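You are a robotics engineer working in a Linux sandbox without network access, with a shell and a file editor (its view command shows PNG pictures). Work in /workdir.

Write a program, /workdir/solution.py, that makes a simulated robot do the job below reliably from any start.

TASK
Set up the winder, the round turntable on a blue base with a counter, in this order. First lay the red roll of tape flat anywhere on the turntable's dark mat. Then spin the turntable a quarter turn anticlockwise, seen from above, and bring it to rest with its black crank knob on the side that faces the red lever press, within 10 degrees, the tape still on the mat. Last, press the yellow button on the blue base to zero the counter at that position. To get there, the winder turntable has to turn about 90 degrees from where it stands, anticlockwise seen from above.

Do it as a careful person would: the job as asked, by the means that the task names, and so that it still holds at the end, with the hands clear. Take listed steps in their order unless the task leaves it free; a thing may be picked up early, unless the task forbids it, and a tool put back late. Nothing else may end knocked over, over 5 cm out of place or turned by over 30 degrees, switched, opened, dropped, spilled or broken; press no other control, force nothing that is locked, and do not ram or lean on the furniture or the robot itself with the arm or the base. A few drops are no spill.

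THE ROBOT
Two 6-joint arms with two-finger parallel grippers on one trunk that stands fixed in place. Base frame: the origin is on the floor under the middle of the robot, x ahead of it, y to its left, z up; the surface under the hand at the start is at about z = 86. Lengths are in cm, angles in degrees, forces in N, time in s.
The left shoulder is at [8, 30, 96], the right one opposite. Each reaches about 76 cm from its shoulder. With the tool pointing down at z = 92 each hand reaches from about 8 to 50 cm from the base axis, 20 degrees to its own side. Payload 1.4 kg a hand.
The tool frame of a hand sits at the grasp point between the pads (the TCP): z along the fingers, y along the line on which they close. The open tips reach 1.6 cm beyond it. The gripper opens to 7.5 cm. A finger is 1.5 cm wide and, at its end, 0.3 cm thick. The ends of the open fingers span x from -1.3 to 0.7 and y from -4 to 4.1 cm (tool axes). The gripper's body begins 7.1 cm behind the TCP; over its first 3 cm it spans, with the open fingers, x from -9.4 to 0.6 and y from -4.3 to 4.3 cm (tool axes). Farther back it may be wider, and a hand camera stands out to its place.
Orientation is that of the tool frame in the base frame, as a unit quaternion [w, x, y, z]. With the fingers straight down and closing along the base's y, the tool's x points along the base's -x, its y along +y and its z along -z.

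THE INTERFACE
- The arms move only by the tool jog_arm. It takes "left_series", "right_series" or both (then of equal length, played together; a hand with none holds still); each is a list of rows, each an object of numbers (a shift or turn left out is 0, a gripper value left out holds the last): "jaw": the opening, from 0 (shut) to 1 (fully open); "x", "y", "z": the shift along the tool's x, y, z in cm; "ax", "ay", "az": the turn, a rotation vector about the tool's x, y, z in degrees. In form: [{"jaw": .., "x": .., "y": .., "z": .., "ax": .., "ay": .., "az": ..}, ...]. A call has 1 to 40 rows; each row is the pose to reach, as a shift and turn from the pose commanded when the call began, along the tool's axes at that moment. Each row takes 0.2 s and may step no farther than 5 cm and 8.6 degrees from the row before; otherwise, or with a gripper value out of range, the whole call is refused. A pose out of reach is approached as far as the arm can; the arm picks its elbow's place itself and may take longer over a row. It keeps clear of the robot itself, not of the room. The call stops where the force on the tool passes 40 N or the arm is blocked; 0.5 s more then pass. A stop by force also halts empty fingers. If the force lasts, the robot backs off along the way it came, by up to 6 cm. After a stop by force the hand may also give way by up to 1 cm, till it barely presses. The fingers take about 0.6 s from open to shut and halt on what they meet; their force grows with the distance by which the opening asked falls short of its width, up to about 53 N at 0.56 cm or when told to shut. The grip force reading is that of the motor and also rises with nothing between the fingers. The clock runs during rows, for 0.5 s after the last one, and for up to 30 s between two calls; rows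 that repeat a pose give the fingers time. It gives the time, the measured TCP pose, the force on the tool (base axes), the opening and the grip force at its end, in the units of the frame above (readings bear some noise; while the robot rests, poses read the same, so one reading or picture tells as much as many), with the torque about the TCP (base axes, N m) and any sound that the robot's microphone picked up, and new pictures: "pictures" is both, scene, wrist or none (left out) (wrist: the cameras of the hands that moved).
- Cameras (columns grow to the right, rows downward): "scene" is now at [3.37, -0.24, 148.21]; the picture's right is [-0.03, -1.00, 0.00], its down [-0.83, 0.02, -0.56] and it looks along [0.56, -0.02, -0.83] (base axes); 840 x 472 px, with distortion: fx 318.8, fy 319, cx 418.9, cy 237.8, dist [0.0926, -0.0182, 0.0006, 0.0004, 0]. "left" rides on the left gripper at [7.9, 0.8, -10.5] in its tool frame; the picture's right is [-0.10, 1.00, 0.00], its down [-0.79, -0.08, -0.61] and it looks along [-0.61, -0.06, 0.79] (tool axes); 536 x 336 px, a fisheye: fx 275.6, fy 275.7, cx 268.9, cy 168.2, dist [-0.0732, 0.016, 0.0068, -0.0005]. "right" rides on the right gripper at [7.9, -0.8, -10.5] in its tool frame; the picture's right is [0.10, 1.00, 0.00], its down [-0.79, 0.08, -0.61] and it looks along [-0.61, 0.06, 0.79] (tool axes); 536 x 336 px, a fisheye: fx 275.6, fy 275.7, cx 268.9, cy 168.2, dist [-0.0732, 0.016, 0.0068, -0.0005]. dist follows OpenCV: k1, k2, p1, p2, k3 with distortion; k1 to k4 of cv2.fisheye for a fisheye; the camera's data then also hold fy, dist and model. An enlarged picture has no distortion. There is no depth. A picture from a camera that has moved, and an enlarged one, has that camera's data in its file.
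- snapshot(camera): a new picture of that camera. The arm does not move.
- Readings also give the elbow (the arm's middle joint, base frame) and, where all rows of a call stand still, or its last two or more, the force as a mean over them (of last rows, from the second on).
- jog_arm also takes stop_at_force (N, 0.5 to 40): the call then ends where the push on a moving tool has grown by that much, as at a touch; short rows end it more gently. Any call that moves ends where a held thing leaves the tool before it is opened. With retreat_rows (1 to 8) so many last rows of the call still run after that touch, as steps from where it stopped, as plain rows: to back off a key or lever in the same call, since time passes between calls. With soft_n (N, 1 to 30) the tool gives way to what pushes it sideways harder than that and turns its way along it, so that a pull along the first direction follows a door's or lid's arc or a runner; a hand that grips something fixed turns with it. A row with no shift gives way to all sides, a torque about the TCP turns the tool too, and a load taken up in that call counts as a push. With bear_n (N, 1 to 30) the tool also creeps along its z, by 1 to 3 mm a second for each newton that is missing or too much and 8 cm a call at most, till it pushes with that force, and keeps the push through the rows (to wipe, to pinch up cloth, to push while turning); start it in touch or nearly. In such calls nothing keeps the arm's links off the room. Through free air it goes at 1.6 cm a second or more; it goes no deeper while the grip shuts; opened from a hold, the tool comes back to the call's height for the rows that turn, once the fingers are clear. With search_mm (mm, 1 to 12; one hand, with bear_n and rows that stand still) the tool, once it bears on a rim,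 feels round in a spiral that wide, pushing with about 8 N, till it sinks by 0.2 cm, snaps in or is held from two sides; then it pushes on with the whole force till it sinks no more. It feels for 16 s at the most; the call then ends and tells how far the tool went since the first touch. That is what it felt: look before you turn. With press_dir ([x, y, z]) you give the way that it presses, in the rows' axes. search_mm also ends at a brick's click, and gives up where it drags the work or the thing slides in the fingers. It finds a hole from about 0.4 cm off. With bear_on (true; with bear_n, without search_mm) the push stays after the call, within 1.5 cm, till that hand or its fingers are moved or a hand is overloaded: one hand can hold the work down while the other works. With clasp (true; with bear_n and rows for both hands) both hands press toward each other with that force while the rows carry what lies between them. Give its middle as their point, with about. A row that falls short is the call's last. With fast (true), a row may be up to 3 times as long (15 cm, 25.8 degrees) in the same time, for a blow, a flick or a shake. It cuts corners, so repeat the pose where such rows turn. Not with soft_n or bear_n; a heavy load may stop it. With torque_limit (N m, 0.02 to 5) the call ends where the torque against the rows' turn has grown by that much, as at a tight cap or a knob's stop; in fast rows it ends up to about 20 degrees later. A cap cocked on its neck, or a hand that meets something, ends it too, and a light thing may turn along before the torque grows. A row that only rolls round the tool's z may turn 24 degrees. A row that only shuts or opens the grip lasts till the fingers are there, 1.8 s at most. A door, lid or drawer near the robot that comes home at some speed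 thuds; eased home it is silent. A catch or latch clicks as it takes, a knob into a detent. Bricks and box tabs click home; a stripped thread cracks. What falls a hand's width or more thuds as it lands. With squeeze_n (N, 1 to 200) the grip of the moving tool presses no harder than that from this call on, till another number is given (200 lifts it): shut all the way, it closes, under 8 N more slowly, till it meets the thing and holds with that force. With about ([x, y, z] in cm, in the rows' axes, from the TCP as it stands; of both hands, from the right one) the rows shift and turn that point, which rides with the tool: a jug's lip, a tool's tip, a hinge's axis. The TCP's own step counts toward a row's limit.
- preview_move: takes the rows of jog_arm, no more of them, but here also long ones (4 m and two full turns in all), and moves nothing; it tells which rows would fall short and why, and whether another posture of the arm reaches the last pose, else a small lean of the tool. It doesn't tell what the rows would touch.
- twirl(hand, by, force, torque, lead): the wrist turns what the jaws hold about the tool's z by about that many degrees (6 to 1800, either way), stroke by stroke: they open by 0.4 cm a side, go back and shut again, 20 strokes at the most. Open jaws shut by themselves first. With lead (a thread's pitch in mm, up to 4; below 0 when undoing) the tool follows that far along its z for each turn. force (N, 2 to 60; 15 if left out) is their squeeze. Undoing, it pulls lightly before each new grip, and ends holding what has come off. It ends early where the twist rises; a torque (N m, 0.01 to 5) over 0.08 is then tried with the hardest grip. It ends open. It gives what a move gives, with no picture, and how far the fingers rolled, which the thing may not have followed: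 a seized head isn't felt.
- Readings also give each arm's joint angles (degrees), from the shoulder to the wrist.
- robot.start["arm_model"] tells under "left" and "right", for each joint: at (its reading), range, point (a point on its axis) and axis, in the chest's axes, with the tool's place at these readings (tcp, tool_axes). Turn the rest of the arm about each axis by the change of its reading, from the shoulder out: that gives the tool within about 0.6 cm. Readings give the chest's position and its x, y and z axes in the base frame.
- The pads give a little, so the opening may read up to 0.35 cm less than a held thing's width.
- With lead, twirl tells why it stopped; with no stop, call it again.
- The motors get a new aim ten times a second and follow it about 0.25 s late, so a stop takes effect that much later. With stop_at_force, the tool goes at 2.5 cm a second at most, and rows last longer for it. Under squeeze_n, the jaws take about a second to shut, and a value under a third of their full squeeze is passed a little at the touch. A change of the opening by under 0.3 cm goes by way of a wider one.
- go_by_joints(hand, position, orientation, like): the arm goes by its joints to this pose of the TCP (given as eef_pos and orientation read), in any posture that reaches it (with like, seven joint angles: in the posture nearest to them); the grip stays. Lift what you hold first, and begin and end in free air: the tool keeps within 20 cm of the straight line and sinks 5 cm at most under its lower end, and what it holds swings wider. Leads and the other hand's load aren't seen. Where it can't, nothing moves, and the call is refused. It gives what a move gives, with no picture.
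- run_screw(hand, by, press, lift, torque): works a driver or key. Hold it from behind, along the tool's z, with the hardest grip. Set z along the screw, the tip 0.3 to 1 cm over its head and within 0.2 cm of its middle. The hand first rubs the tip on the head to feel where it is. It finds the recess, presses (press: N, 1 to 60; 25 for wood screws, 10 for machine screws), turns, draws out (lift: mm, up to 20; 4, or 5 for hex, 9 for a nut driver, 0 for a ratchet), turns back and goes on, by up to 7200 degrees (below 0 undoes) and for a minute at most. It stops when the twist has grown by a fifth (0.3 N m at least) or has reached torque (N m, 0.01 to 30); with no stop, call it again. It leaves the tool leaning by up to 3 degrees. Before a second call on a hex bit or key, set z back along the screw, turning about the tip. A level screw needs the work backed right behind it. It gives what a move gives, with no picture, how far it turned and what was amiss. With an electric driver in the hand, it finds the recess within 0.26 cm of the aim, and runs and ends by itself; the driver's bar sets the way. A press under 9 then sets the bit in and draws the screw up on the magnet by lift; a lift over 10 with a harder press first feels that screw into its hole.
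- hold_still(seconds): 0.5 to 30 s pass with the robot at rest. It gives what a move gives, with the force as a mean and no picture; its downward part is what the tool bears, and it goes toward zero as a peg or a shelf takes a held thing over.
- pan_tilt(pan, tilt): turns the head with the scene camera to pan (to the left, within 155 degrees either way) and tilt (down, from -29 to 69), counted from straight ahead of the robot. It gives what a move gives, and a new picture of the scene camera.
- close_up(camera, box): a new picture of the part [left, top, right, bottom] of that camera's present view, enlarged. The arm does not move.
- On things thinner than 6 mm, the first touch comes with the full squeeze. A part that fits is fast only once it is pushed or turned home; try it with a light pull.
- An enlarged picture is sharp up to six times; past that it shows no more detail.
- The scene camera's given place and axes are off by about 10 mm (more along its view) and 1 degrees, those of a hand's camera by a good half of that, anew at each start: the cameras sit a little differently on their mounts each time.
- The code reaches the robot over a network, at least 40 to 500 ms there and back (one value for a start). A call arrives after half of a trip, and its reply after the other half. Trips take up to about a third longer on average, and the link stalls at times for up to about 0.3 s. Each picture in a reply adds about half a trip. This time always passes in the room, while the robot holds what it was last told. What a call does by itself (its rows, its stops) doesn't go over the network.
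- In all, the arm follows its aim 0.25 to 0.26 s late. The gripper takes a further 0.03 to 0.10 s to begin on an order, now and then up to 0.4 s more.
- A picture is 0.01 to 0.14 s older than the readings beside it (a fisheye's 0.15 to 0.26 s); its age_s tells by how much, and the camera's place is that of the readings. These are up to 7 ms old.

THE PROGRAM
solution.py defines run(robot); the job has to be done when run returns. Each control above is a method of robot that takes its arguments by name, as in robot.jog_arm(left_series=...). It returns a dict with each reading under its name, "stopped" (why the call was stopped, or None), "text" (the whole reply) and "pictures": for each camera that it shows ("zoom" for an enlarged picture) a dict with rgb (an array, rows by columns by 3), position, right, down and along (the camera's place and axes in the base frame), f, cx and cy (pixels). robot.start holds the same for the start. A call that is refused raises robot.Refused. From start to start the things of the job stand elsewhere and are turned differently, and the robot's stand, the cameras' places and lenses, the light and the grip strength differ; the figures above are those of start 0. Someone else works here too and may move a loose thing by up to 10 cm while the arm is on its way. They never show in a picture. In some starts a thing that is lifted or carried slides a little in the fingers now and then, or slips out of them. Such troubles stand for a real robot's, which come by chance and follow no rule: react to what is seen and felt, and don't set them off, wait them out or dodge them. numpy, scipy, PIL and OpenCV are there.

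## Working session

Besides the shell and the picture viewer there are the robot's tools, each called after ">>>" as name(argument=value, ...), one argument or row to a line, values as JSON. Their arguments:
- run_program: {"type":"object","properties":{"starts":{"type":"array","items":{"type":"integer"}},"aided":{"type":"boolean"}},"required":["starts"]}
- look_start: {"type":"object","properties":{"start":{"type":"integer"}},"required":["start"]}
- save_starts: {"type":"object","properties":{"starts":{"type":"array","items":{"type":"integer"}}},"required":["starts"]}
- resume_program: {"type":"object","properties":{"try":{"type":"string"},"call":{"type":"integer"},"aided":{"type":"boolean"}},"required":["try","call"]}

Start 0 reads:
t: 0.0
left_eef_pos: [39.69, 29.94, 88.68]
left_orientation: [-0.001, 0.005, 1.0, 0.003]
left_contact_force: [-0.2, -0.5, 0.6]
left_torque: [0.0, 0.03, -0.01]
left_width: 7.5
left_finger_force: 0.1
left_joint angles: [0.3, 26.6, 0.0, 93.0, 60.4, 90.4, -0.3]
left_elbow: [19.8, 29.89, 119.59]
right_eef_pos: [39.47, -30.25, 88.55]
right_orientation: [-0.004, 0.0, 1.0, -0.003]
right_contact_force: [0.2, -0.2, 0.6]
right_torque: [-0.02, 0.01, 0.04]
right_width: 7.5
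right_finger_force: 0.2
right_joint angles: [-0.3, 26.7, 0.0, 93.3, 60.6, 90.3, -0.3]
right_elbow: [19.91, -30.11, 119.6]
chest position: [0.0, -0.0, 96.0]
chest axes: [[1.0, 0.0, 0.0], [0.0, 1.0, 0.0], [0.0, 0.0, 1.0]]
head pan, tilt: [-1.7, 55.8]
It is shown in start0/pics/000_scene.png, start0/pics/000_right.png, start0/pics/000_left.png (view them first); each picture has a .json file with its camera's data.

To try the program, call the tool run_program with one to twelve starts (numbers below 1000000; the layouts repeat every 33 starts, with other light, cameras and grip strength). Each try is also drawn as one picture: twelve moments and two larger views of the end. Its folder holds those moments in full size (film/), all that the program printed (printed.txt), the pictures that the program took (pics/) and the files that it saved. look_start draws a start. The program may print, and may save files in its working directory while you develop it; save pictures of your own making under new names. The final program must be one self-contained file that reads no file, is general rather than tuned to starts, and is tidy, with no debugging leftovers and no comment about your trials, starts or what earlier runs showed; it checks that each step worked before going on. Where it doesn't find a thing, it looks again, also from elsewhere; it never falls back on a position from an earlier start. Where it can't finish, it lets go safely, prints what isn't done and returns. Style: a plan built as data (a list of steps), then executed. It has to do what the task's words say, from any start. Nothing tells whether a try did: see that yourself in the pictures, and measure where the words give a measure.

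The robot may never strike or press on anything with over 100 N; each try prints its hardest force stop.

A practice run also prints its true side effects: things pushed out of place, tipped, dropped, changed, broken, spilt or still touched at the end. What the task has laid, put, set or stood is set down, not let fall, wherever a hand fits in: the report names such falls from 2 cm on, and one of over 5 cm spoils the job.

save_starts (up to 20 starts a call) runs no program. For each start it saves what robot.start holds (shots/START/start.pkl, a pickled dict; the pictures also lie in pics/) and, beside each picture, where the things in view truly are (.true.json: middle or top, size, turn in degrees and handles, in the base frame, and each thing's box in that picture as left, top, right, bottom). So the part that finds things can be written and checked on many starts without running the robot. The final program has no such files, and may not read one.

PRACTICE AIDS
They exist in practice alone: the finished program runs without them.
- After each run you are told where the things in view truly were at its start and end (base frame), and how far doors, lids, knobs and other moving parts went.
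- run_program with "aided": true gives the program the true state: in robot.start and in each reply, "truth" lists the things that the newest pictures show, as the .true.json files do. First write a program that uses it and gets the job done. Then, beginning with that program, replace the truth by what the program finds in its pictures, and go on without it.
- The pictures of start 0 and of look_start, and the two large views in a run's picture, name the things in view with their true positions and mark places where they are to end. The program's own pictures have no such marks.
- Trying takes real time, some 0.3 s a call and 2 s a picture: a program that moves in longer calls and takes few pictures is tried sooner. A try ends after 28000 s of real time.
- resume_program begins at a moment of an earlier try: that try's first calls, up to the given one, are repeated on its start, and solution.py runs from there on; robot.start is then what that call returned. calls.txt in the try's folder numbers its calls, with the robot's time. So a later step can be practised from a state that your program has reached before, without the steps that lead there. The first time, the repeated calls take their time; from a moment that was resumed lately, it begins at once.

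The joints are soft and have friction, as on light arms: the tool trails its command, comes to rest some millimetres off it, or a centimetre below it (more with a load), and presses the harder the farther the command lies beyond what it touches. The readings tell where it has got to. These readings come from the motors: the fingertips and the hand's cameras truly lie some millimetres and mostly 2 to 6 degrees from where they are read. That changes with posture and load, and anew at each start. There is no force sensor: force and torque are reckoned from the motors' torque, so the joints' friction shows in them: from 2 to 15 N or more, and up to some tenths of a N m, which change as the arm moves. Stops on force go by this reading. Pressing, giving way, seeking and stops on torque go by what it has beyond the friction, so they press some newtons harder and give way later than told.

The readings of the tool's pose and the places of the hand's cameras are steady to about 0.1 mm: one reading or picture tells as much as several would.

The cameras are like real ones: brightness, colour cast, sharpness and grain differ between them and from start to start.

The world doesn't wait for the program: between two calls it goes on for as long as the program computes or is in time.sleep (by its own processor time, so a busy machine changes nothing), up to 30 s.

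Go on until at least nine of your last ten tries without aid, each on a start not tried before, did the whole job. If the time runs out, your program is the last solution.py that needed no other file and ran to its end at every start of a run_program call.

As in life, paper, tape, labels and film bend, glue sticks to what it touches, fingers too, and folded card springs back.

```bash
cd /workdir; ls -laR . | head -50; cat start0/pics/*.json
```

```text
.:
total 16
drwxr-xr-x  4 agent agent 4096 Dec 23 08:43 .
drwxr-xr-x 22 root  root  4096 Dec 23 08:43 ..
drwxr-xr-x  2 agent agent 4096 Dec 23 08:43 pics
drwxr-xr-x  3 agent agent 4096 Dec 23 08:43 start0

./pics:
total 8
drwxr-xr-x 2 agent agent 4096 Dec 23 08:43 .
drwxr-xr-x 4 agent agent 4096 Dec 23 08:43 ..

./start0:
total 12
drwxr-xr-x 3 agent agent 4096 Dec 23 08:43 .
drwxr-xr-x 4 agent agent 4096 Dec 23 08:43 ..
drwxr-xr-x 2 agent agent 4096 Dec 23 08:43 pics

./start0/pics:
total 1100
drwxr-xr-x 2 agent agent   4096 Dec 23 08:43 .
drwxr-xr-x 3 agent agent   4096 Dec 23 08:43 ..
-rw-r--r-- 1 agent agent    269 Jan  1  1970 000_left.json
-rw-r--r-- 1 agent agent 250595 Jan  1  1970 000_left.png
-rw-r--r-- 1 agent agent    271 Jan  1  1970 000_right.json
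-rw-r--r-- 1 agent agent 216503 Jan  1  1970 000_right.png
-rw-r--r-- 1 agent agent    273 Jan  1  1970 000_scene.json
-rw-r--r-- 1 agent agent 631616 Jan  1  1970 000_scene.png
{"position": [31.82, 30.78, 99.23], "right": [0.107, 0.9942, 0.0056], "down": [0.7867, -0.0881, 0.6111], "along": [0.608, -0.061, -0.7915], "f": 275.6, "cx": 268.9, "cy": 168.2, "fy": 275.7, "dist": [-0.0732, 0.016, 0.0068, -0.0005], "model": "fisheye", "age_s": 0.192}{"position": [31.65, -31.09, 99.02], "right": [-0.0983, 0.9952, -0.005], "down": [0.7921, 0.0813, 0.605], "along": [0.6025, 0.0555, -0.7963], "f": 275.6, "cx": 268.9, "cy": 168.2, "fy": 275.7, "dist": [-0.0732, 0.016, 0.0068, -0.0005], "model": "fisheye", "age_s": 0.185}{"position": [3.37, -0.24, 148.21], "right": [-0.0297, -0.9996, 0.0], "down": [-0.8268, 0.0246, -0.562], "along": [0.5617, -0.0167, -0.8271], "f": 318.8, "cx": 418.9, "cy": 237.8, "fy": 319.0, "dist": [0.0926, -0.0182, 0.0006, 0.0004, 0], "model": "radial", "age_s": 0.041}
```

View /workdir/start0/pics/000_scene.png

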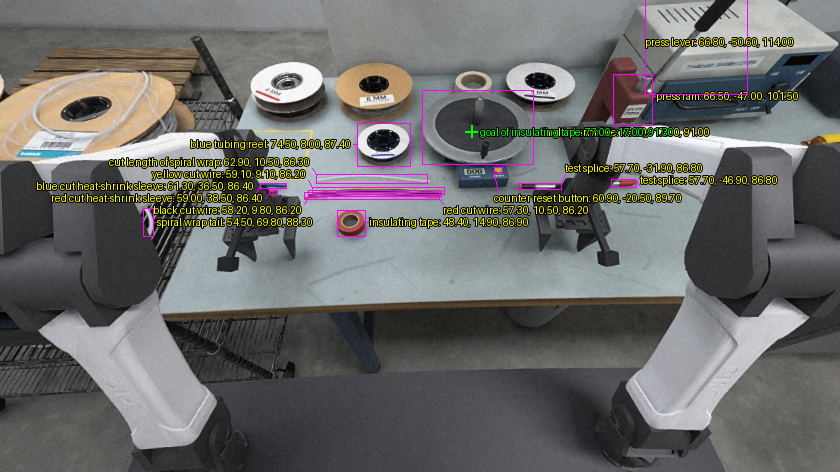

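View /workdir/start0/pics/000_right.png

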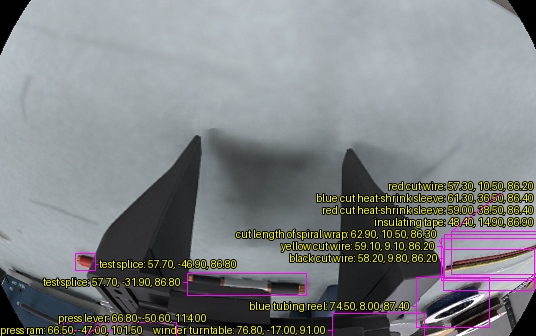

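View /workdir/start0/pics/000_left.png

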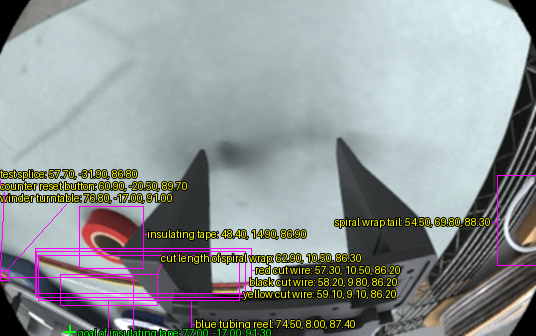

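>>> save_starts(
  starts=[0,1,2,3,4,5,6,7,8,9,10,11,12,13,14,15,16,17,18,19],
)

```text
shots/0: start.pkl, pics/000_scene.true.json, pics/000_right.true.json, pics/000_left.true.json
shots/1: start.pkl, pics/000_scene.true.json, pics/000_right.true.json, pics/000_left.true.json
shots/2: start.pkl, pics/000_scene.true.json, pics/000_right.true.json, pics/000_left.true.json
shots/3: start.pkl, pics/000_scene.true.json, pics/000_right.true.json, pics/000_left.true.json
shots/4: start.pkl, pics/000_scene.true.json, pics/000_right.true.json, pics/000_left.true.json
shots/5: start.pkl, pics/000_scene.true.json, pics/000_right.true.json, pics/000_left.true.json
shots/6: start.pkl, pics/000_scene.true.json, pics/000_right.true.json, pics/000_left.true.json
shots/7: start.pkl, pics/000_scene.true.json, pics/000_right.true.json, pics/000_left.true.json
shots/8: start.pkl, pics/000_scene.true.json, pics/000_right.true.json, pics/000_left.true.json
shots/9: start.pkl, pics/000_scene.true.json, pics/000_right.true.json, pics/000_left.true.json
shots/10: start.pkl, pics/000_scene.true.json, pics/000_right.true.json, pics/000_left.true.json
shots/11: start.pkl, pics/000_scene.true.json, pics/000_right.true.json, pics/000_left.true.json
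shots/12: start.pkl, pics/000_scene.true.json, pics/000_right.true.json, pics/000_left.true.json
shots/13: start.pkl, pics/000_scene.true.json, pics/000_right.true.json, pics/000_left.true.json
shots/14: start.pkl, pics/000_scene.true.json, pics/000_right.true.json, pics/000_left.true.json
shots/15: start.pkl, pics/000_scene.true.json, pics/000_right.true.json, pics/000_left.true.json
shots/16: start.pkl, pics/000_scene.true.json, pics/000_right.true.json, pics/000_left.true.json
shots/17: start.pkl, pics/000_scene.true.json, pics/000_right.true.json, pics/000_left.true.json
shots/18: start.pkl, pics/000_scene.true.json, pics/000_right.true.json, pics/000_left.true.json
shots/19: start.pkl, pics/000_scene.true.json, pics/000_right.true.json, pics/000_left.true.json
```

```bash
cd /workdir; ls shots/0 shots/0/pics; cat shots/0/pics/000_scene.true.json; python3 -c "
import pickle
s=pickle.load(open('shots/0/start.pkl','rb'))
for k,v in s.items():
    if k=='pictures':
        for c,p in v.items(): print(c,{a:(b if a!='rgb' else b.shape) for a,b in p.items()})
    else: print(k,repr(v))
"; nproc; python3 -V; pip list 2>/dev/null
```

```text
shots/0:
pics
start.pkl

shots/0/pics:
000_left.json
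000_left.png
000_left.true.json
000_right.json
000_right.png
000_right.true.json
000_scene.json
000_scene.png
000_scene.true.json
{"time_s": 0.0, "things": [{"name": "insulating tape", "centre": [48.4, 14.9, 86.9], "size": [6.2, 6.2, 1.9], "yaw": -145.0, "tilt": 0, "foot_top_z": [86.0, 87.9], "box": [337, 210, 365, 236]}, {"name": "winder mat", "top": [77.0, -17.0, 91.3], "size": [22.4, 22.4], "yaw": -90.0}, {"name": "winder turntable", "centre": [76.8, -17.0, 91.0], "handles": [[63.8, -17.0, 94.2]], "moves": "turns", "axis": [0.0, 0.0, 1.0], "pivot": [77.0, -17.0, 90.5], "now": 0.0, "shut_open": [0.0, 360.0], "box": [422, 90, 533, 164]}, {"name": "counter reset button", "centre": [60.9, -20.5, 89.7], "handles": [[60.9, -20.5, 90.1]], "moves": "slides", "axis": [0.0, 0.0, -1.0], "now": -0.0, "shut_open": [0.0, 0.3], "box": [494, 167, 502, 173]}, {"name": "test splice", "centre": [57.7, -31.9, 86.8], "size": [12.4, 1.5, 1.5], "yaw": -94.0, "tilt": 0, "foot_top_z": [86.0, 87.5], "box": [518, 183, 561, 189]}, {"name": "red cut heat-shrink sleeve", "centre": [59.0, 38.5, 86.4], "corners": [[59.0, 34.0, 86.4], [59.0, 43.0, 86.4], [59.0, 43.0, 86.4], [59.0, 34.0, 86.4]], "top_z": 86.4, "box": [269, 190, 277, 194]}, {"name": "blue cut heat-shrink sleeve", "centre": [61.3, 36.5, 86.4], "corners": [[61.2, 41.0, 86.4], [61.2, 41.0, 86.4], [60.9, 32.0, 86.4], [60.9, 32.0, 86.4]], "top_z": 86.4, "box": [260, 183, 286, 188]}, {"name": "test splice", "centre": [57.7, -46.9, 86.8], "size": [12.4, 1.5, 1.5], "yaw": -89.0, "tilt": 0, "foot_top_z": [86.0, 87.5], "box": [611, 179, 636, 187]}, {"name": "red cut wire", "centre": [57.3, 10.5, 86.2], "corners": [[56.3, -6.0, 86.2], [57.0, 27.0, 86.2], [57.0, 27.0, 86.2], [56.3, -6.0, 86.2]], "top_z": 86.2, "box": [304, 192, 439, 199]}, {"name":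 "black cut wire", "centre": [58.2, 9.8, 86.2], "corners": [[57.2, -6.6, 86.2], [57.9, 26.2, 86.2], [57.9, 26.2, 86.2], [57.2, -6.6, 86.2]], "top_z": 86.2, "box": [308, 190, 441, 196]}, {"name": "yellow cut wire", "centre": [59.1, 9.1, 86.2], "corners": [[58.1, -7.2, 86.2], [58.8, 25.4, 86.2], [58.8, 25.4, 86.2], [58.1, -7.2, 86.2]], "top_z": 86.2, "box": [312, 187, 444, 194]}, {"name": "cut length of spiral wrap", "centre": [62.9, 10.5, 86.3], "corners": [[62.5, 25.0, 86.3], [62.5, 25.0, 86.3], [61.3, -4.0, 86.3], [61.3, -4.0, 86.3]], "top_z": 86.3, "box": [316, 174, 427, 183]}, {"name": "press ram", "centre": [66.5, -47.0, 101.5], "moves": "slides", "axis": [0.0, 0.0, -1.0], "now": -0.0, "shut_open": [0.0, 3.8], "box": [613, 74, 652, 124]}, {"name": "blue tubing reel", "centre": [74.5, 8.0, 87.4], "size": [14.0, 14.0, 2.8], "yaw": -90.0, "tilt": 0, "foot_top_z": [86.0, 88.8], "box": [357, 123, 410, 166]}, {"name": "press lever", "centre": [66.8, -50.6, 114.0], "handles": [[64.5, -50.6, 122.3]], "moves": "turns", "axis": [0.0, -1.0, 0.0], "pivot": [70.0, -50.6, 102.0], "now": -0.0, "shut_open": [0.0, 70.0], "box": [645, -12, 747, 94]}, {"name": "spiral wrap tail", "centre": [54.5, 69.8, 88.3], "corners": [[54.9, 83.5, 91.2], [52.1, 86.8, 91.5], [43.7, 57.2, 87.5], [52.0, 59.9, 86.0]], "top_z": 91.5, "box": [143, 208, 153, 236]}]}stopped None
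text 't: 0.0\nleft_eef_pos: [39.69, 29.94, 88.68]\nleft_orientation: [-0.001, 0.005, 1.0, 0.003]\nleft_contact_force: [-0.2, -0.5, 0.6]\nleft_torque: [0.0, 0.03, -0.01]\nleft_width: 7.5\nleft_finger_force: 0.1\nleft_joint angles: [0.3, 26.6, 0.0, 93.0, 60.4, 90.4, -0.3]\nleft_elbow: [19.8, 29.89, 119.59]\nright_eef_pos: [39.47, -30.25, 88.55]\nright_orientation: [-0.004, 0.0, 1.0, -0.003]\nright_contact_force: [0.2, -0.2, 0.6]\nright_torque: [-0.02, 0.01, 0.04]\nright_width: 7.5\nright_finger_force: 0.2\nright_joint angles: [-0.3, 26.7, 0.0, 93.3, 60.6, 90.3, -0.3]\nright_elbow: [19.91, -30.11, 119.6]\nchest position: [0.0, -0.0, 96.0]\nchest axes: [[1.0, 0.0, 0.0], [0.0, 1.0, 0.0], [0.0, 0.0, 1.0]]\nhead pan, tilt: [-1.7, 55.8]'
t 0.0
left_eef_pos [39.69, 29.94, 88.68]
left_orientation [-0.001, 0.005, 1.0, 0.003]
left_contact_force [-0.2, -0.5, 0.6]
left_torque [0.0, 0.03, -0.01]
left_width 7.5
left_finger_force 0.1
left_joint angles [0.3, 26.6, 0.0, 93.0, 60.4, 90.4, -0.3]
left_elbow [19.8, 29.89, 119.59]
right_eef_pos [39.47, -30.25, 88.55]
right_orientation [-0.004, 0.0, 1.0, -0.003]
right_contact_force [0.2, -0.2, 0.6]
right_torque [-0.02, 0.01, 0.04]
right_width 7.5
right_finger_force 0.2
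right_joint angles [-0.3, 26.7, 0.0, 93.3, 60.6, 90.3, -0.3]
right_elbow [19.91, -30.11, 119.6]
chest position [0.0, -0.0, 96.0]
chest axes [[1.0, 0.0, 0.0], [0.0, 1.0, 0.0], [0.0, 0.0, 1.0]]
head pan, tilt [-1.7, 55.8]
scene {'position': array([  3.37,  -0.24, 148.21]), 'right': array([-0.0297, -0.9996,  0.    ]), 'down': array([-0.8268,  0.0246, -0.562 ]), 'along': array([ 0.5617, -0.0167, -0.8271]), 'f': 318.8, 'cx': 418.9, 'cy': 237.8, 'fy': 319.0, 'dist': array([ 0.0926, -0.0182,  0.0006,  0.0004,  0.    ]), 'model': 'radial', 'age_s': 0.041, 'rgb': (472, 840, 3)}
right {'position': array([ 31.65, -31.09,  99.02]), 'right': array([-0.0983,  0.9952, -0.005 ]), 'down': array([0.7921, 0.0813, 0.605 ]), 'along': array([ 0.6025,  0.0555, -0.7963]), 'f': 275.6, 'cx': 268.9, 'cy': 168.2, 'fy': 275.7, 'dist': array([-0.0732,  0.016 ,  0.0068, -0.0005]), 'model': 'fisheye', 'age_s': 0.185, 'rgb': (336, 536, 3)}
left {'position': array([31.82, 30.78, 99.23]), 'right': array([0.107 , 0.9942, 0.0056]), 'down': array([ 0.7867, -0.0881,  0.6111]), 'along': array([ 0.608 , -0.061 , -0.7915]), 'f': 275.6, 'cx': 268.9, 'cy': 168.2, 'fy': 275.7, 'dist': array([-0.0732,  0.016 ,  0.0068, -0.0005]), 'model': 'fisheye', 'age_s': 0.192, 'rgb': (336, 536, 3)}
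arm_model {'left': {'at': [0.28, 26.63, 0.0, 93.02, 60.42, 90.35, -0.27], 'range': [[-148.0, 173.0], [-88.0, 118.0], [0.0, 0.0], [2.0, 175.0], [-88.0, 88.0], [2.0, 178.0], [-118.0, 118.0]], 'point': [[6.0, 30.0, -4.09], [8.0, 29.99, 0.0], [8.0, 29.99, 0.0], [19.83, 29.93, 23.6], [44.09, 29.81, 16.7], [48.03, 29.79, 9.29], [44.08, 29.83, 5.77]], 'axis': [[0.0, 0.0, -1.0], [0.005, 1.0, 0.0], [0.0, 0.0, 0.0], [0.005, 1.0, 0.0], [0.005, 1.0, 0.0], [1.0, -0.005, -0.0011], [0.0011, -0.0062, 1.0]], 'slides': [False, False, False, False, False, False, False], 'tcp': [39.67, 29.96, -7.33], 'tool_axes': [[-1.0, 0.0097, 0.0011], [0.0098, 0.9999, 0.0062], [-0.0011, 0.0062, -1.0]]}, 'right': {'at': [-0.25, 26.7, 0.0, 93.27, 60.55, 90.32, -0.28], 'range': [[-148.0, 173.0], [-88.0, 118.0], [0.0, 0.0], [2.0, 175.0], [-88.0, 88.0], [2.0, 178.0], [-118.0, 118.0]], 'point': [[6.0, -30.0, -4.09], [8.0, -30.01, 0.0], [8.0, -30.01, 0.0], [19.86, -30.06, 23.58], [44.08, -30.17, 16.54], [47.97, -30.19, 9.11], [43.98, -30.19, 5.61]], 'axis': [[0.0, 0.0, 1.0], [0.0044, 1.0, 0.0], [0.0, 0.0, 0.0], [0.0044, 1.0, 0.0], [0.0044, 1.0, 0.0], [-1.0, 0.0044, 0.0092], [-0.0092, -0.0055, -0.9999]], 'slides': [False, False, False, False, False, False, False], 'tcp': [39.46, -30.26, -7.45], 'tool_axes': [[-1.0, -0.0004, 0.0092], [-0.0004, 1.0, -0.0055], [-0.0092, -0.0055, -0.9999]]}}
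2
Python 3.13.15
```

View /workdir/shots/0/pics/000_scene.png

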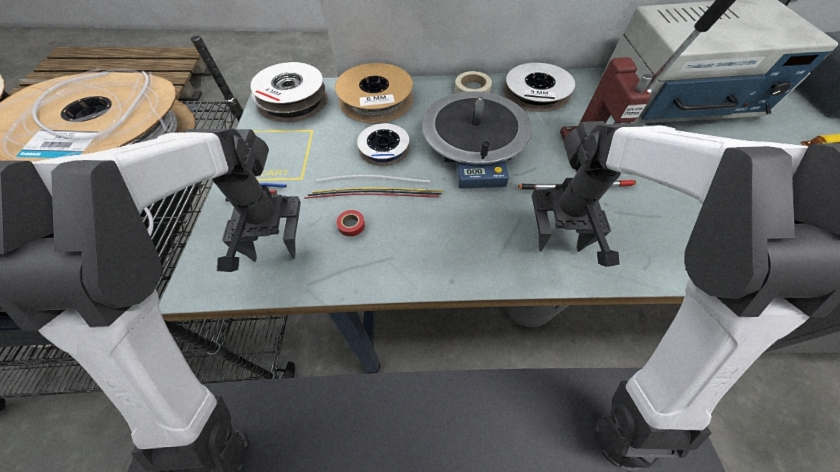

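>>> save_starts(
  starts=[20,21,22,23,24,25,26,27,28,29,30,31,32,33,34,35,36,37,38,39],
)

```text
shots/20: start.pkl, pics/000_scene.true.json, pics/000_right.true.json, pics/000_left.true.json
shots/21: start.pkl, pics/000_scene.true.json, pics/000_right.true.json, pics/000_left.true.json
shots/22: start.pkl, pics/000_scene.true.json, pics/000_right.true.json, pics/000_left.true.json
shots/23: start.pkl, pics/000_scene.true.json, pics/000_right.true.json, pics/000_left.true.json
shots/24: start.pkl, pics/000_scene.true.json, pics/000_right.true.json, pics/000_left.true.json
shots/25: start.pkl, pics/000_scene.true.json, pics/000_right.true.json, pics/000_left.true.json
shots/26: start.pkl, pics/000_scene.true.json, pics/000_right.true.json, pics/000_left.true.json
shots/27: start.pkl, pics/000_scene.true.json, pics/000_right.true.json, pics/000_left.true.json
shots/28: start.pkl, pics/000_scene.true.json, pics/000_right.true.json, pics/000_left.true.json
shots/29: start.pkl, pics/000_scene.true.json, pics/000_right.true.json, pics/000_left.true.json
shots/30: start.pkl, pics/000_scene.true.json, pics/000_right.true.json, pics/000_left.true.json
shots/31: start.pkl, pics/000_scene.true.json, pics/000_right.true.json, pics/000_left.true.json
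shots/32: start.pkl, pics/000_scene.true.json, pics/000_right.true.json, pics/000_left.true.json
shots/33: start.pkl, pics/000_scene.true.json, pics/000_right.true.json, pics/000_left.true.json
shots/34: start.pkl, pics/000_scene.true.json, pics/000_right.true.json, pics/000_left.true.json
shots/35: start.pkl, pics/000_scene.true.json, pics/000_right.true.json, pics/000_left.true.json
shots/36: start.pkl, pics/000_scene.true.json, pics/000_right.true.json, pics/000_left.true.json
shots/37: start.pkl, pics/000_scene.true.json, pics/000_right.true.json, pics/000_left.true.json
shots/38: start.pkl, pics/000_scene.true.json, pics/000_right.true.json, pics/000_left.true.json
shots/39: start.pkl, pics/000_scene.true.json, pics/000_right.true.json, pics/000_left.true.json
```

```bash
cd /workdir; cat > tab.py <<'E'
import json,pickle,sys,os,numpy as np
for s in sorted(int(x) for x in os.listdir('shots')):
    T={}
    for c in ('left','right','scene'):
        for t in json.load(open(f'shots/{s}/pics/000_{c}.true.json'))['things']: T[t['name']]=t
    st=pickle.load(open(f'shots/{s}/start.pkl','rb'))
    g=lambda n,k: T.get(n,{}).get(k)
    print(s,'tape',g('insulating tape','centre'),g('insulating tape','size'),'piv',g('winder turntable','pivot'),'h',g('winder turntable','handles'),g('winder turntable','now'),'yaw',g('winder mat','yaw'),g('winder mat','size'),'btn',g('counter reset button','handles'),'ram',g('press ram','centre'),'L',st['left_eef_pos'],st['head pan, tilt'])
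E
python3 tab.py
```

```text
0 tape [48.4, 14.9, 86.9] [6.2, 6.2, 1.9] piv [77.0, -17.0, 90.5] h [[63.8, -17.0, 94.2]] 0.0 yaw -90.0 [22.4, 22.4] btn [[60.9, -20.5, 90.1]] ram [66.5, -47.0, 101.5] L [39.69, 29.94, 88.68] [-1.7, 55.8]
1 tape [47.0, 6.2, 86.9] [6.2, 6.2, 1.9] piv [77.0, -12.0, 90.5] h [[63.8, -12.0, 94.2]] 0.0 yaw -90.0 [22.4, 22.4] btn [[60.9, -15.5, 90.1]] ram [66.5, -42.0, 101.5] L [39.76, 30.28, 88.67] [-5.3, 56.0]
2 tape [53.6, 7.8, 86.9] [6.2, 6.2, 1.9] piv [82.0, -12.0, 90.5] h [[68.8, -12.0, 94.2]] 0.0 yaw -90.0 [22.4, 22.4] btn [[65.9, -15.5, 90.1]] ram [71.5, -42.0, 101.5] L [39.57, 29.78, 88.6] [10.0, 40.0]
3 tape [43.7, -1.6, 86.9] [6.2, 6.2, 1.9] piv [77.0, -7.0, 90.5] h [[63.8, -7.0, 94.2]] 0.0 yaw -90.0 [22.4, 22.4] btn [[60.9, -10.5, 90.1]] ram [66.5, -37.0, 101.5] L [39.44, 30.21, 88.92] [-7.8, 48.2]
4 tape [47.0, -3.1, 86.9] [6.2, 6.2, 1.9] piv [82.0, -12.0, 90.5] h [[68.8, -12.0, 94.2]] 0.0 yaw -90.0 [22.4, 22.4] btn [[65.9, -15.5, 90.1]] ram [71.5, -42.0, 101.5] L [39.65, 30.32, 88.82] [-19.3, 41.0]
5 tape [51.5, 14.4, 86.9] [6.2, 6.2, 1.9] piv [77.0, -17.0, 90.5] h [[63.8, -17.0, 94.2]] 0.0 yaw -90.0 [22.4, 22.4] btn [[60.9, -20.5, 90.1]] ram [66.5, -47.0, 101.5] L [39.64, 30.0, 88.68] [-20.3, 51.2]
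6 tape [43.4, 10.7, 86.9] [6.2, 6.2, 1.9] piv [82.0, -12.0, 90.5] h [[68.8, -12.0, 94.2]] 0.0 yaw -90.0 [22.4, 22.4] btn [[65.9, -15.5, 90.1]] ram [71.5, -42.0, 101.5] L [39.81, 29.74, 88.57] [15.0, 49.3]
7 tape [34.4, 6.5, 86.9] [6.2, 6.2, 1.9] piv [77.0, 3.0, 90.5] h [[63.8, 3.0, 94.2]] 0.0 yaw -90.0 [22.4, 22.4] btn [[60.9, -0.5, 90.1]] ram [66.5, -27.0, 101.5] L [39.81, 29.95, 88.56] [20.1, 46.3]
8 tape [51.7, -6.9, 86.9] [6.2, 6.2, 1.9] piv [77.0, -17.0, 90.5] h [[63.8, -17.0, 94.2]] 0.0 yaw -90.0 [22.4, 22.4] btn [[60.9, -20.5, 90.1]] ram [66.5, -47.0, 101.5] L [39.33, 29.72, 88.99] [-26.7, 55.3]
9 tape [43.1, 15.8, 86.9] [6.2, 6.2, 1.9] piv [82.0, -12.0, 90.5] h [[68.8, -12.0, 94.2]] 0.0 yaw -90.0 [22.4, 22.4] btn [[65.9, -15.5, 90.1]] ram [71.5, -42.0, 101.5] L [39.81, 30.02, 88.65] [-4.6, 45.7]
10 tape [40.7, -0.7, 86.9] [6.2, 6.2, 1.9] piv [77.0, -7.0, 90.5] h [[63.8, -7.0, 94.2]] 0.0 yaw -90.0 [22.4, 22.4] btn [[60.9, -10.5, 90.1]] ram [66.5, -37.0, 101.5] L [39.63, 30.15, 88.64] [-12.9, 55.6]
11 tape [39.7, -0.9, 86.9] [6.2, 6.2, 1.9] piv [77.0, -17.0, 90.5] h [[63.8, -17.0, 94.2]] 0.0 yaw -90.0 [22.4, 22.4] btn [[60.9, -20.5, 90.1]] ram [66.5, -47.0, 101.5] L [39.84, 30.08, 88.51] [-7.7, 48.2]
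12 tape [35.9, 7.5, 86.9] [6.2, 6.2, 1.9] piv [77.0, -7.0, 90.5] h [[63.8, -7.0, 94.2]] 0.0 yaw -90.0 [22.4, 22.4] btn [[60.9, -10.5, 90.1]] ram [66.5, -37.0, 101.5] L [39.77, 30.27, 88.65] [-3.8, 45.3]
13 tape [45.3, -15.8, 86.9] [6.2, 6.2, 1.9] piv [77.0, -12.0, 90.5] h [[63.8, -12.0, 94.2]] 0.0 yaw -90.0 [22.4, 22.4] btn [[60.9, -15.5, 90.1]] ram [66.5, -42.0, 101.5] L [39.81, 29.8, 88.54] [-15.9, 54.4]
14 tape [43.0, 7.0, 86.9] [6.2, 6.2, 1.9] piv [77.0, 3.0, 90.5] h [[63.8, 3.0, 94.2]] 0.0 yaw -90.0 [22.4, 22.4] btn [[60.9, -0.5, 90.1]] ram [66.5, -27.0, 101.5] L [39.71, 29.93, 88.64] [6.3, 54.3]
15 tape [54.9, 12.2, 86.9] [6.2, 6.2, 1.9] piv [77.0, 13.0, 90.5] h [[63.8, 13.0, 94.2]] 0.0 yaw -90.0 [22.4, 22.4] btn [[60.9, 9.5, 90.1]] ram [66.5, -17.0, 101.5] L [39.87, 30.02, 88.6] [26.4, 55.0]
16 tape [38.2, 21.4, 86.9] [6.2, 6.2, 1.9] piv [77.0, -7.0, 90.5] h [[63.8, -7.0, 94.2]] 0.0 yaw -90.0 [22.4, 22.4] btn [[60.9, -10.5, 90.1]] ram [66.5, -37.0, 101.5] L [39.32, 30.08, 88.87] [-8.5, 51.6]
17 tape [32.5, 19.7, 86.9] [6.2, 6.2, 1.9] piv [77.0, -7.0, 90.5] h [[63.8, -7.0, 94.2]] 0.0 yaw -90.0 [22.4, 22.4] btn [[60.9, -10.5, 90.1]] ram [66.5, -37.0, 101.5] L [39.82, 30.04, 88.65] [6.0, 54.4]
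18 tape [51.2, -4.9, 86.9] [6.2, 6.2, 1.9] piv [77.0, -17.0, 90.5] h [[63.8, -17.0, 94.2]] 0.0 yaw -90.0 [22.4, 22.4] btn [[60.9, -20.5, 90.1]] ram [66.5, -47.0, 101.5] L [39.9, 29.74, 88.59] [-17.2, 39.5]
19 tape [41.6, -7.4, 86.9] [6.2, 6.2, 1.9] piv [77.0, -17.0, 90.5] h [[63.8, -17.0, 94.2]] 0.0 yaw -90.0 [22.4, 22.4] btn [[60.9, -20.5, 90.1]] ram [66.5, -47.0, 101.5] L [39.78, 29.99, 88.59] [-5.4, 43.8]
20 tape [47.4, -11.5, 86.9] [6.2, 6.2, 1.9] piv [77.0, 3.0, 90.5] h [[63.8, 3.0, 94.2]] 0.0 yaw -90.0 [22.4, 22.4] btn [[60.9, -0.5, 90.1]] ram [66.5, -27.0, 101.5] L [39.75, 29.92, 88.66] [12.6, 52.7]
21 tape [38.1, 24.1, 86.9] [6.2, 6.2, 1.9] piv [77.0, 13.0, 90.5] h [[63.8, 13.0, 94.2]] 0.0 yaw -90.0 [22.4, 22.4] btn [[60.9, 9.5, 90.1]] ram [66.5, -17.0, 101.5] L [30.82, 30.04, 88.64] [30.9, 48.0]
22 tape [43.1, -7.8, 86.9] [6.2, 6.2, 1.9] piv [82.0, -17.0, 90.5] h [[68.8, -17.0, 94.2]] 0.0 yaw -90.0 [22.4, 22.4] btn [[65.9, -20.5, 90.1]] ram [71.5, -47.0, 101.5] L [39.73, 29.98, 88.63] [-19.0, 41.5]
23 tape [46.2, -10.6, 86.9] [6.2, 6.2, 1.9] piv [82.0, -12.0, 90.5] h [[68.8, -12.0, 94.2]] 0.0 yaw -90.0 [22.4, 22.4] btn [[65.9, -15.5, 90.1]] ram [71.5, -42.0, 101.5] L [39.83, 30.25, 88.67] [-19.6, 41.1]
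24 tape [43.2, -6.4, 86.9] [6.2, 6.2, 1.9] piv [77.0, -17.0, 90.5] h [[63.8, -17.0, 94.2]] 0.0 yaw -90.0 [22.4, 22.4] btn [[60.9, -20.5, 90.1]] ram [66.5, -47.0, 101.5] L [39.87, 29.71, 88.58] [5.2, 59.7]
25 tape [57.5, -24.0, 86.9] [6.2, 6.2, 1.9] piv [82.0, -17.0, 90.5] h [[68.8, -17.0, 94.2]] 0.0 yaw -90.0 [22.4, 22.4] btn [[65.9, -20.5, 90.1]] ram [71.5, -47.0, 101.5] L [39.71, 30.04, 89.11] [-6.9, 35.2]
26 tape [32.7, 11.4, 86.9] [6.2, 6.2, 1.9] piv [77.0, 3.0, 90.5] h [[63.8, 3.0, 94.2]] 0.0 yaw -90.0 [22.4, 22.4] btn [[60.9, -0.5, 90.1]] ram [66.5, -27.0, 101.5] L [39.83, 29.7, 88.65] [18.2, 53.4]
27 tape [40.0, 4.2, 86.9] [6.2, 6.2, 1.9] piv [77.0, -7.0, 90.5] h [[63.8, -7.0, 94.2]] 0.0 yaw -90.0 [22.4, 22.4] btn [[60.9, -10.5, 90.1]] ram [66.5, -37.0, 101.5] L [39.69, 30.28, 88.66] [-6.9, 56.4]
28 tape [40.3, -8.2, 86.9] [6.2, 6.2, 1.9] piv [82.0, -12.0, 90.5] h [[68.8, -12.0, 94.2]] 0.0 yaw -90.0 [22.4, 22.4] btn [[65.9, -15.5, 90.1]] ram [71.5, -42.0, 101.5] L [39.64, 30.24, 88.43] [3.0, 55.2]
29 tape [51.8, -8.7, 86.9] [6.2, 6.2, 1.9] piv [77.0, -7.0, 90.5] h [[63.8, -7.0, 94.2]] 0.0 yaw -90.0 [22.4, 22.4] btn [[60.9, -10.5, 90.1]] ram [66.5, -37.0, 101.5] L [39.72, 29.77, 88.64] [-3.9, 54.0]
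30 tape [51.6, 4.6, 86.9] [6.2, 6.2, 1.9] piv [82.0, -12.0, 90.5] h [[68.8, -12.0, 94.2]] 0.0 yaw -90.0 [22.4, 22.4] btn [[65.9, -15.5, 90.1]] ram [71.5, -42.0, 101.5] L [39.8, 29.74, 88.71] [-1.4, 49.9]
31 tape [44.1, -3.7, 86.9] [6.2, 6.2, 1.9] piv [77.0, -17.0, 90.5] h [[63.8, -17.0, 94.2]] 0.0 yaw -90.0 [22.4, 22.4] btn [[60.9, -20.5, 90.1]] ram [66.5, -47.0, 101.5] L [39.41, 30.07, 89.06] [-11.1, 50.7]
32 tape [36.3, 7.9, 86.9] [6.2, 6.2, 1.9] piv [77.0, -7.0, 90.5] h [[63.8, -7.0, 94.2]] 0.0 yaw -90.0 [22.4, 22.4] btn [[60.9, -10.5, 90.1]] ram [66.5, -37.0, 101.5] L [39.98, 30.34, 88.78] [16.3, 44.9]
33 tape [48.4, 14.9, 86.9] [6.2, 6.2, 1.9] piv [77.0, -17.0, 90.5] h [[63.8, -17.0, 94.2]] 0.0 yaw -90.0 [22.4, 22.4] btn [[60.9, -20.5, 90.1]] ram [66.5, -47.0, 101.5] L [39.69, 29.71, 88.71] [11.3, 57.4]
34 tape [47.0, 6.2, 86.9] [6.2, 6.2, 1.9] piv [77.0, -12.0, 90.5] h [[63.8, -12.0, 94.2]] 0.0 yaw -90.0 [22.4, 22.4] btn [[60.9, -15.5, 90.1]] ram [66.5, -42.0, 101.5] L [39.78, 30.2, 88.78] [1.8, 53.0]
35 tape [53.6, 7.8, 86.9] [6.2, 6.2, 1.9] piv [82.0, -12.0, 90.5] h [[68.8, -12.0, 94.2]] 0.0 yaw -90.0 [22.4, 22.4] btn [[65.9, -15.5, 90.1]] ram [71.5, -42.0, 101.5] L [39.63, 30.28, 88.63] [9.7, 50.4]
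36 tape [43.7, -1.6, 86.9] [6.2, 6.2, 1.9] piv [77.0, -7.0, 90.5] h [[63.8, -7.0, 94.2]] 0.0 yaw -90.0 [22.4, 22.4] btn [[60.9, -10.5, 90.1]] ram [66.5, -37.0, 101.5] L [39.36, 30.08, 88.85] [6.7, 51.7]
37 tape [47.0, -3.1, 86.9] [6.2, 6.2, 1.9] piv [82.0, -12.0, 90.5] h [[68.8, -12.0, 94.2]] 0.0 yaw -90.0 [22.4, 22.4] btn [[65.9, -15.5, 90.1]] ram [71.5, -42.0, 101.5] L [39.63, 29.73, 88.93] [-3.3, 44.8]
38 tape [51.5, 14.4, 86.9] [6.2, 6.2, 1.9] piv [77.0, -17.0, 90.5] h [[63.8, -17.0, 94.2]] 0.0 yaw -90.0 [22.4, 22.4] btn [[60.9, -20.5, 90.1]] ram [66.5, -47.0, 101.5] L [39.66, 30.24, 88.66] [0.3, 50.0]
39 tape [43.4, 10.7, 86.9] [6.2, 6.2, 1.9] piv [82.0, -12.0, 90.5] h [[68.8, -12.0, 94.2]] 0.0 yaw -90.0 [22.4, 22.4] btn [[65.9, -15.5, 90.1]] ram [71.5, -42.0, 101.5] L [39.83, 29.76, 88.66] [12.2, 52.1]
```

```bash
cd /workdir; cat > mont.py <<'E'
import sys,cv2,numpy as np
def mont(files,out,cols=3,scale=1.0,labels=None):
    ims=[]
    for i,f in enumerate(files):
        im=cv2.imread(f) if isinstance(f,str) else f
        if scale!=1: im=cv2.resize(im,None,fx=scale,fy=scale,interpolation=cv2.INTER_AREA if scale<1 else cv2.INTER_CUBIC)
        im=im.copy()
        if labels: cv2.putText(im,str(labels[i]),(5,18),0,0.55,(0,255,255),2)
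        ims.append(im)
    h=max(i.shape[0] for i in ims); w=max(i.shape[1] for i in ims)
    rows=(len(ims)+cols-1)//cols
    M=np.zeros((rows*h,cols*w,3),np.uint8)
    for i,im in enumerate(ims): M[i//cols*h:i//cols*h+im.shape[0],i%cols*w:i%cols*w+im.shape[1]]=im
    cv2.imwrite(out,M)
if __name__=='__main__':
    mont(sys.argv[4:],sys.argv[1],int(sys.argv[2]),float(sys.argv[3]),[f.split('/')[-1] for f in sys.argv[4:]])
E
mkdir -p v; python3 -c "
from mont import mont
S=[2,4,7,8,15,21,25,26]
mont([f'shots/{s}/pics/000_scene.png' for s in S],'v/m.png',2,1,S)"
```

```text
(no output)
```

View /workdir/v/m.png

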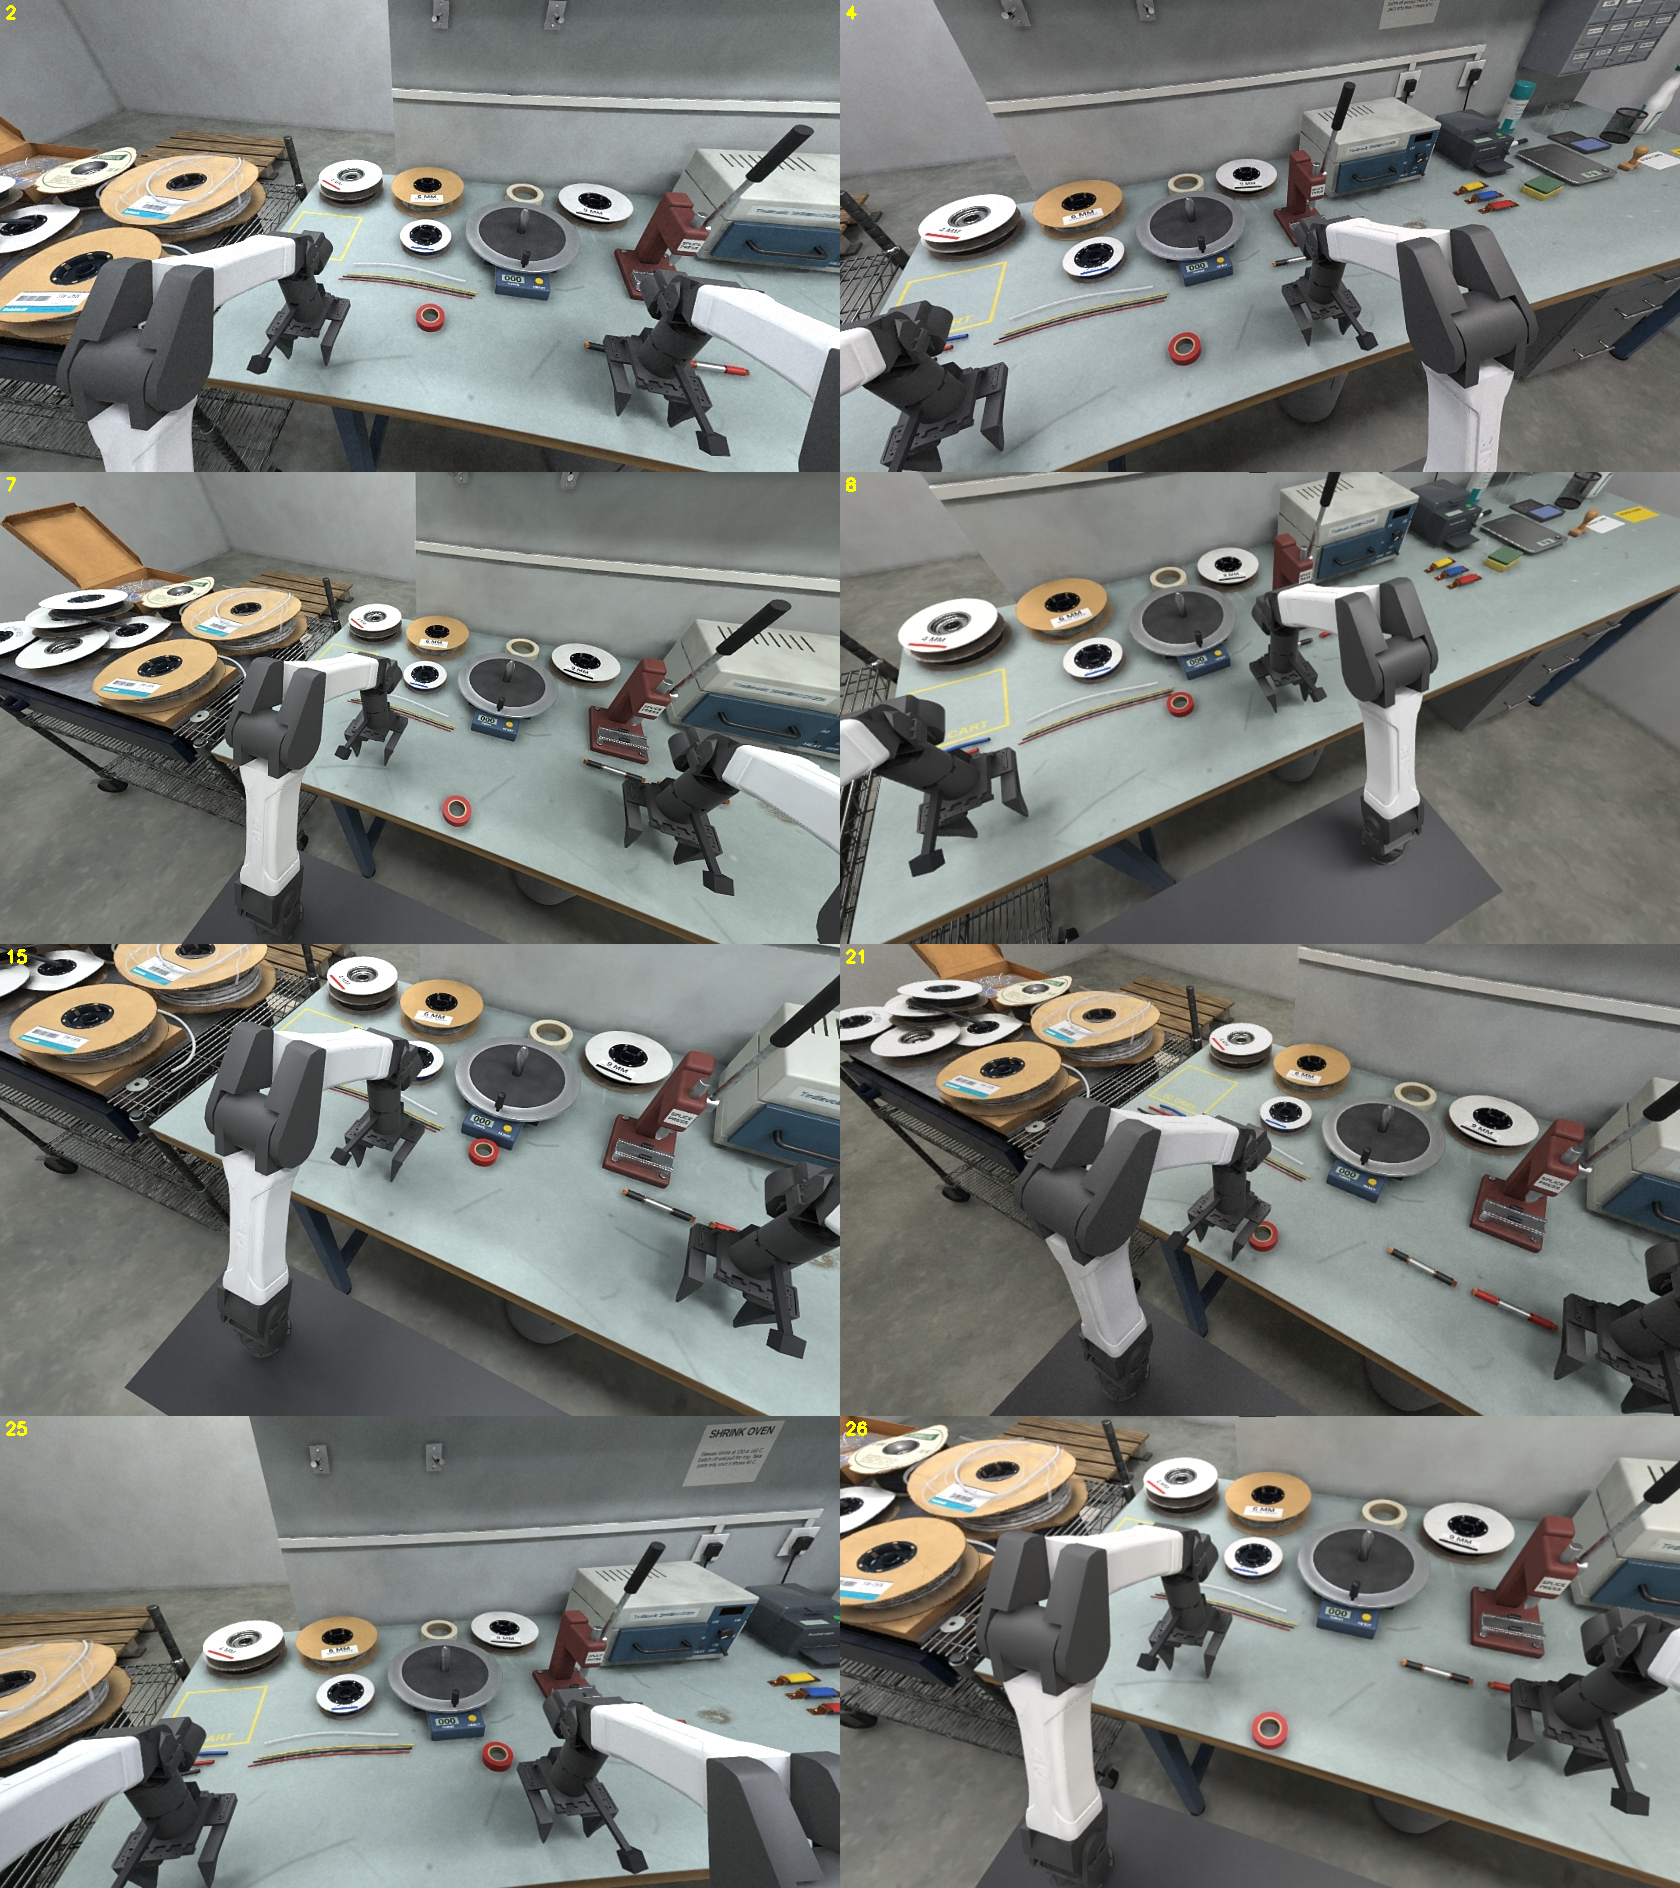

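```bash
cd /workdir; cat > solution.py <<'E'
import pickle, numpy as np
def run(robot):
    print([m for m in dir(robot) if not m.startswith('_')])
    print(robot.start.keys())
    r = robot.close_up(camera='scene', box=[405, 80, 550, 200]); print(r['text']); print({k:v for k,v in r['pictures']['zoom'].items() if k!='rgb'}, r['pictures']['zoom']['rgb'].shape)
    r = robot.close_up(camera='scene', box=[200, 160, 380, 280])
    r = robot.close_up(camera='scene', box=[510, 160, 640, 280])
    r = robot.close_up(camera='scene', box=[445, 130, 520, 195])
    rows=[{'z':-3.0*i} for i in range(1,5)]
    r = robot.jog_arm(left_series=rows,right_series=rows,pictures='both'); print(r['text']); print(r.keys())
    p = robot.preview_move(right_series=[{'x':-30.0,'ay':-60.0}]); print(p)
    p = robot.preview_move(right_series=[{'x':-30.0,'ay':60.0}]); print(p)
    r = robot.pan_tilt(pan=-10,tilt=40); print(r['text'])
E
```

```text
(no output)
```

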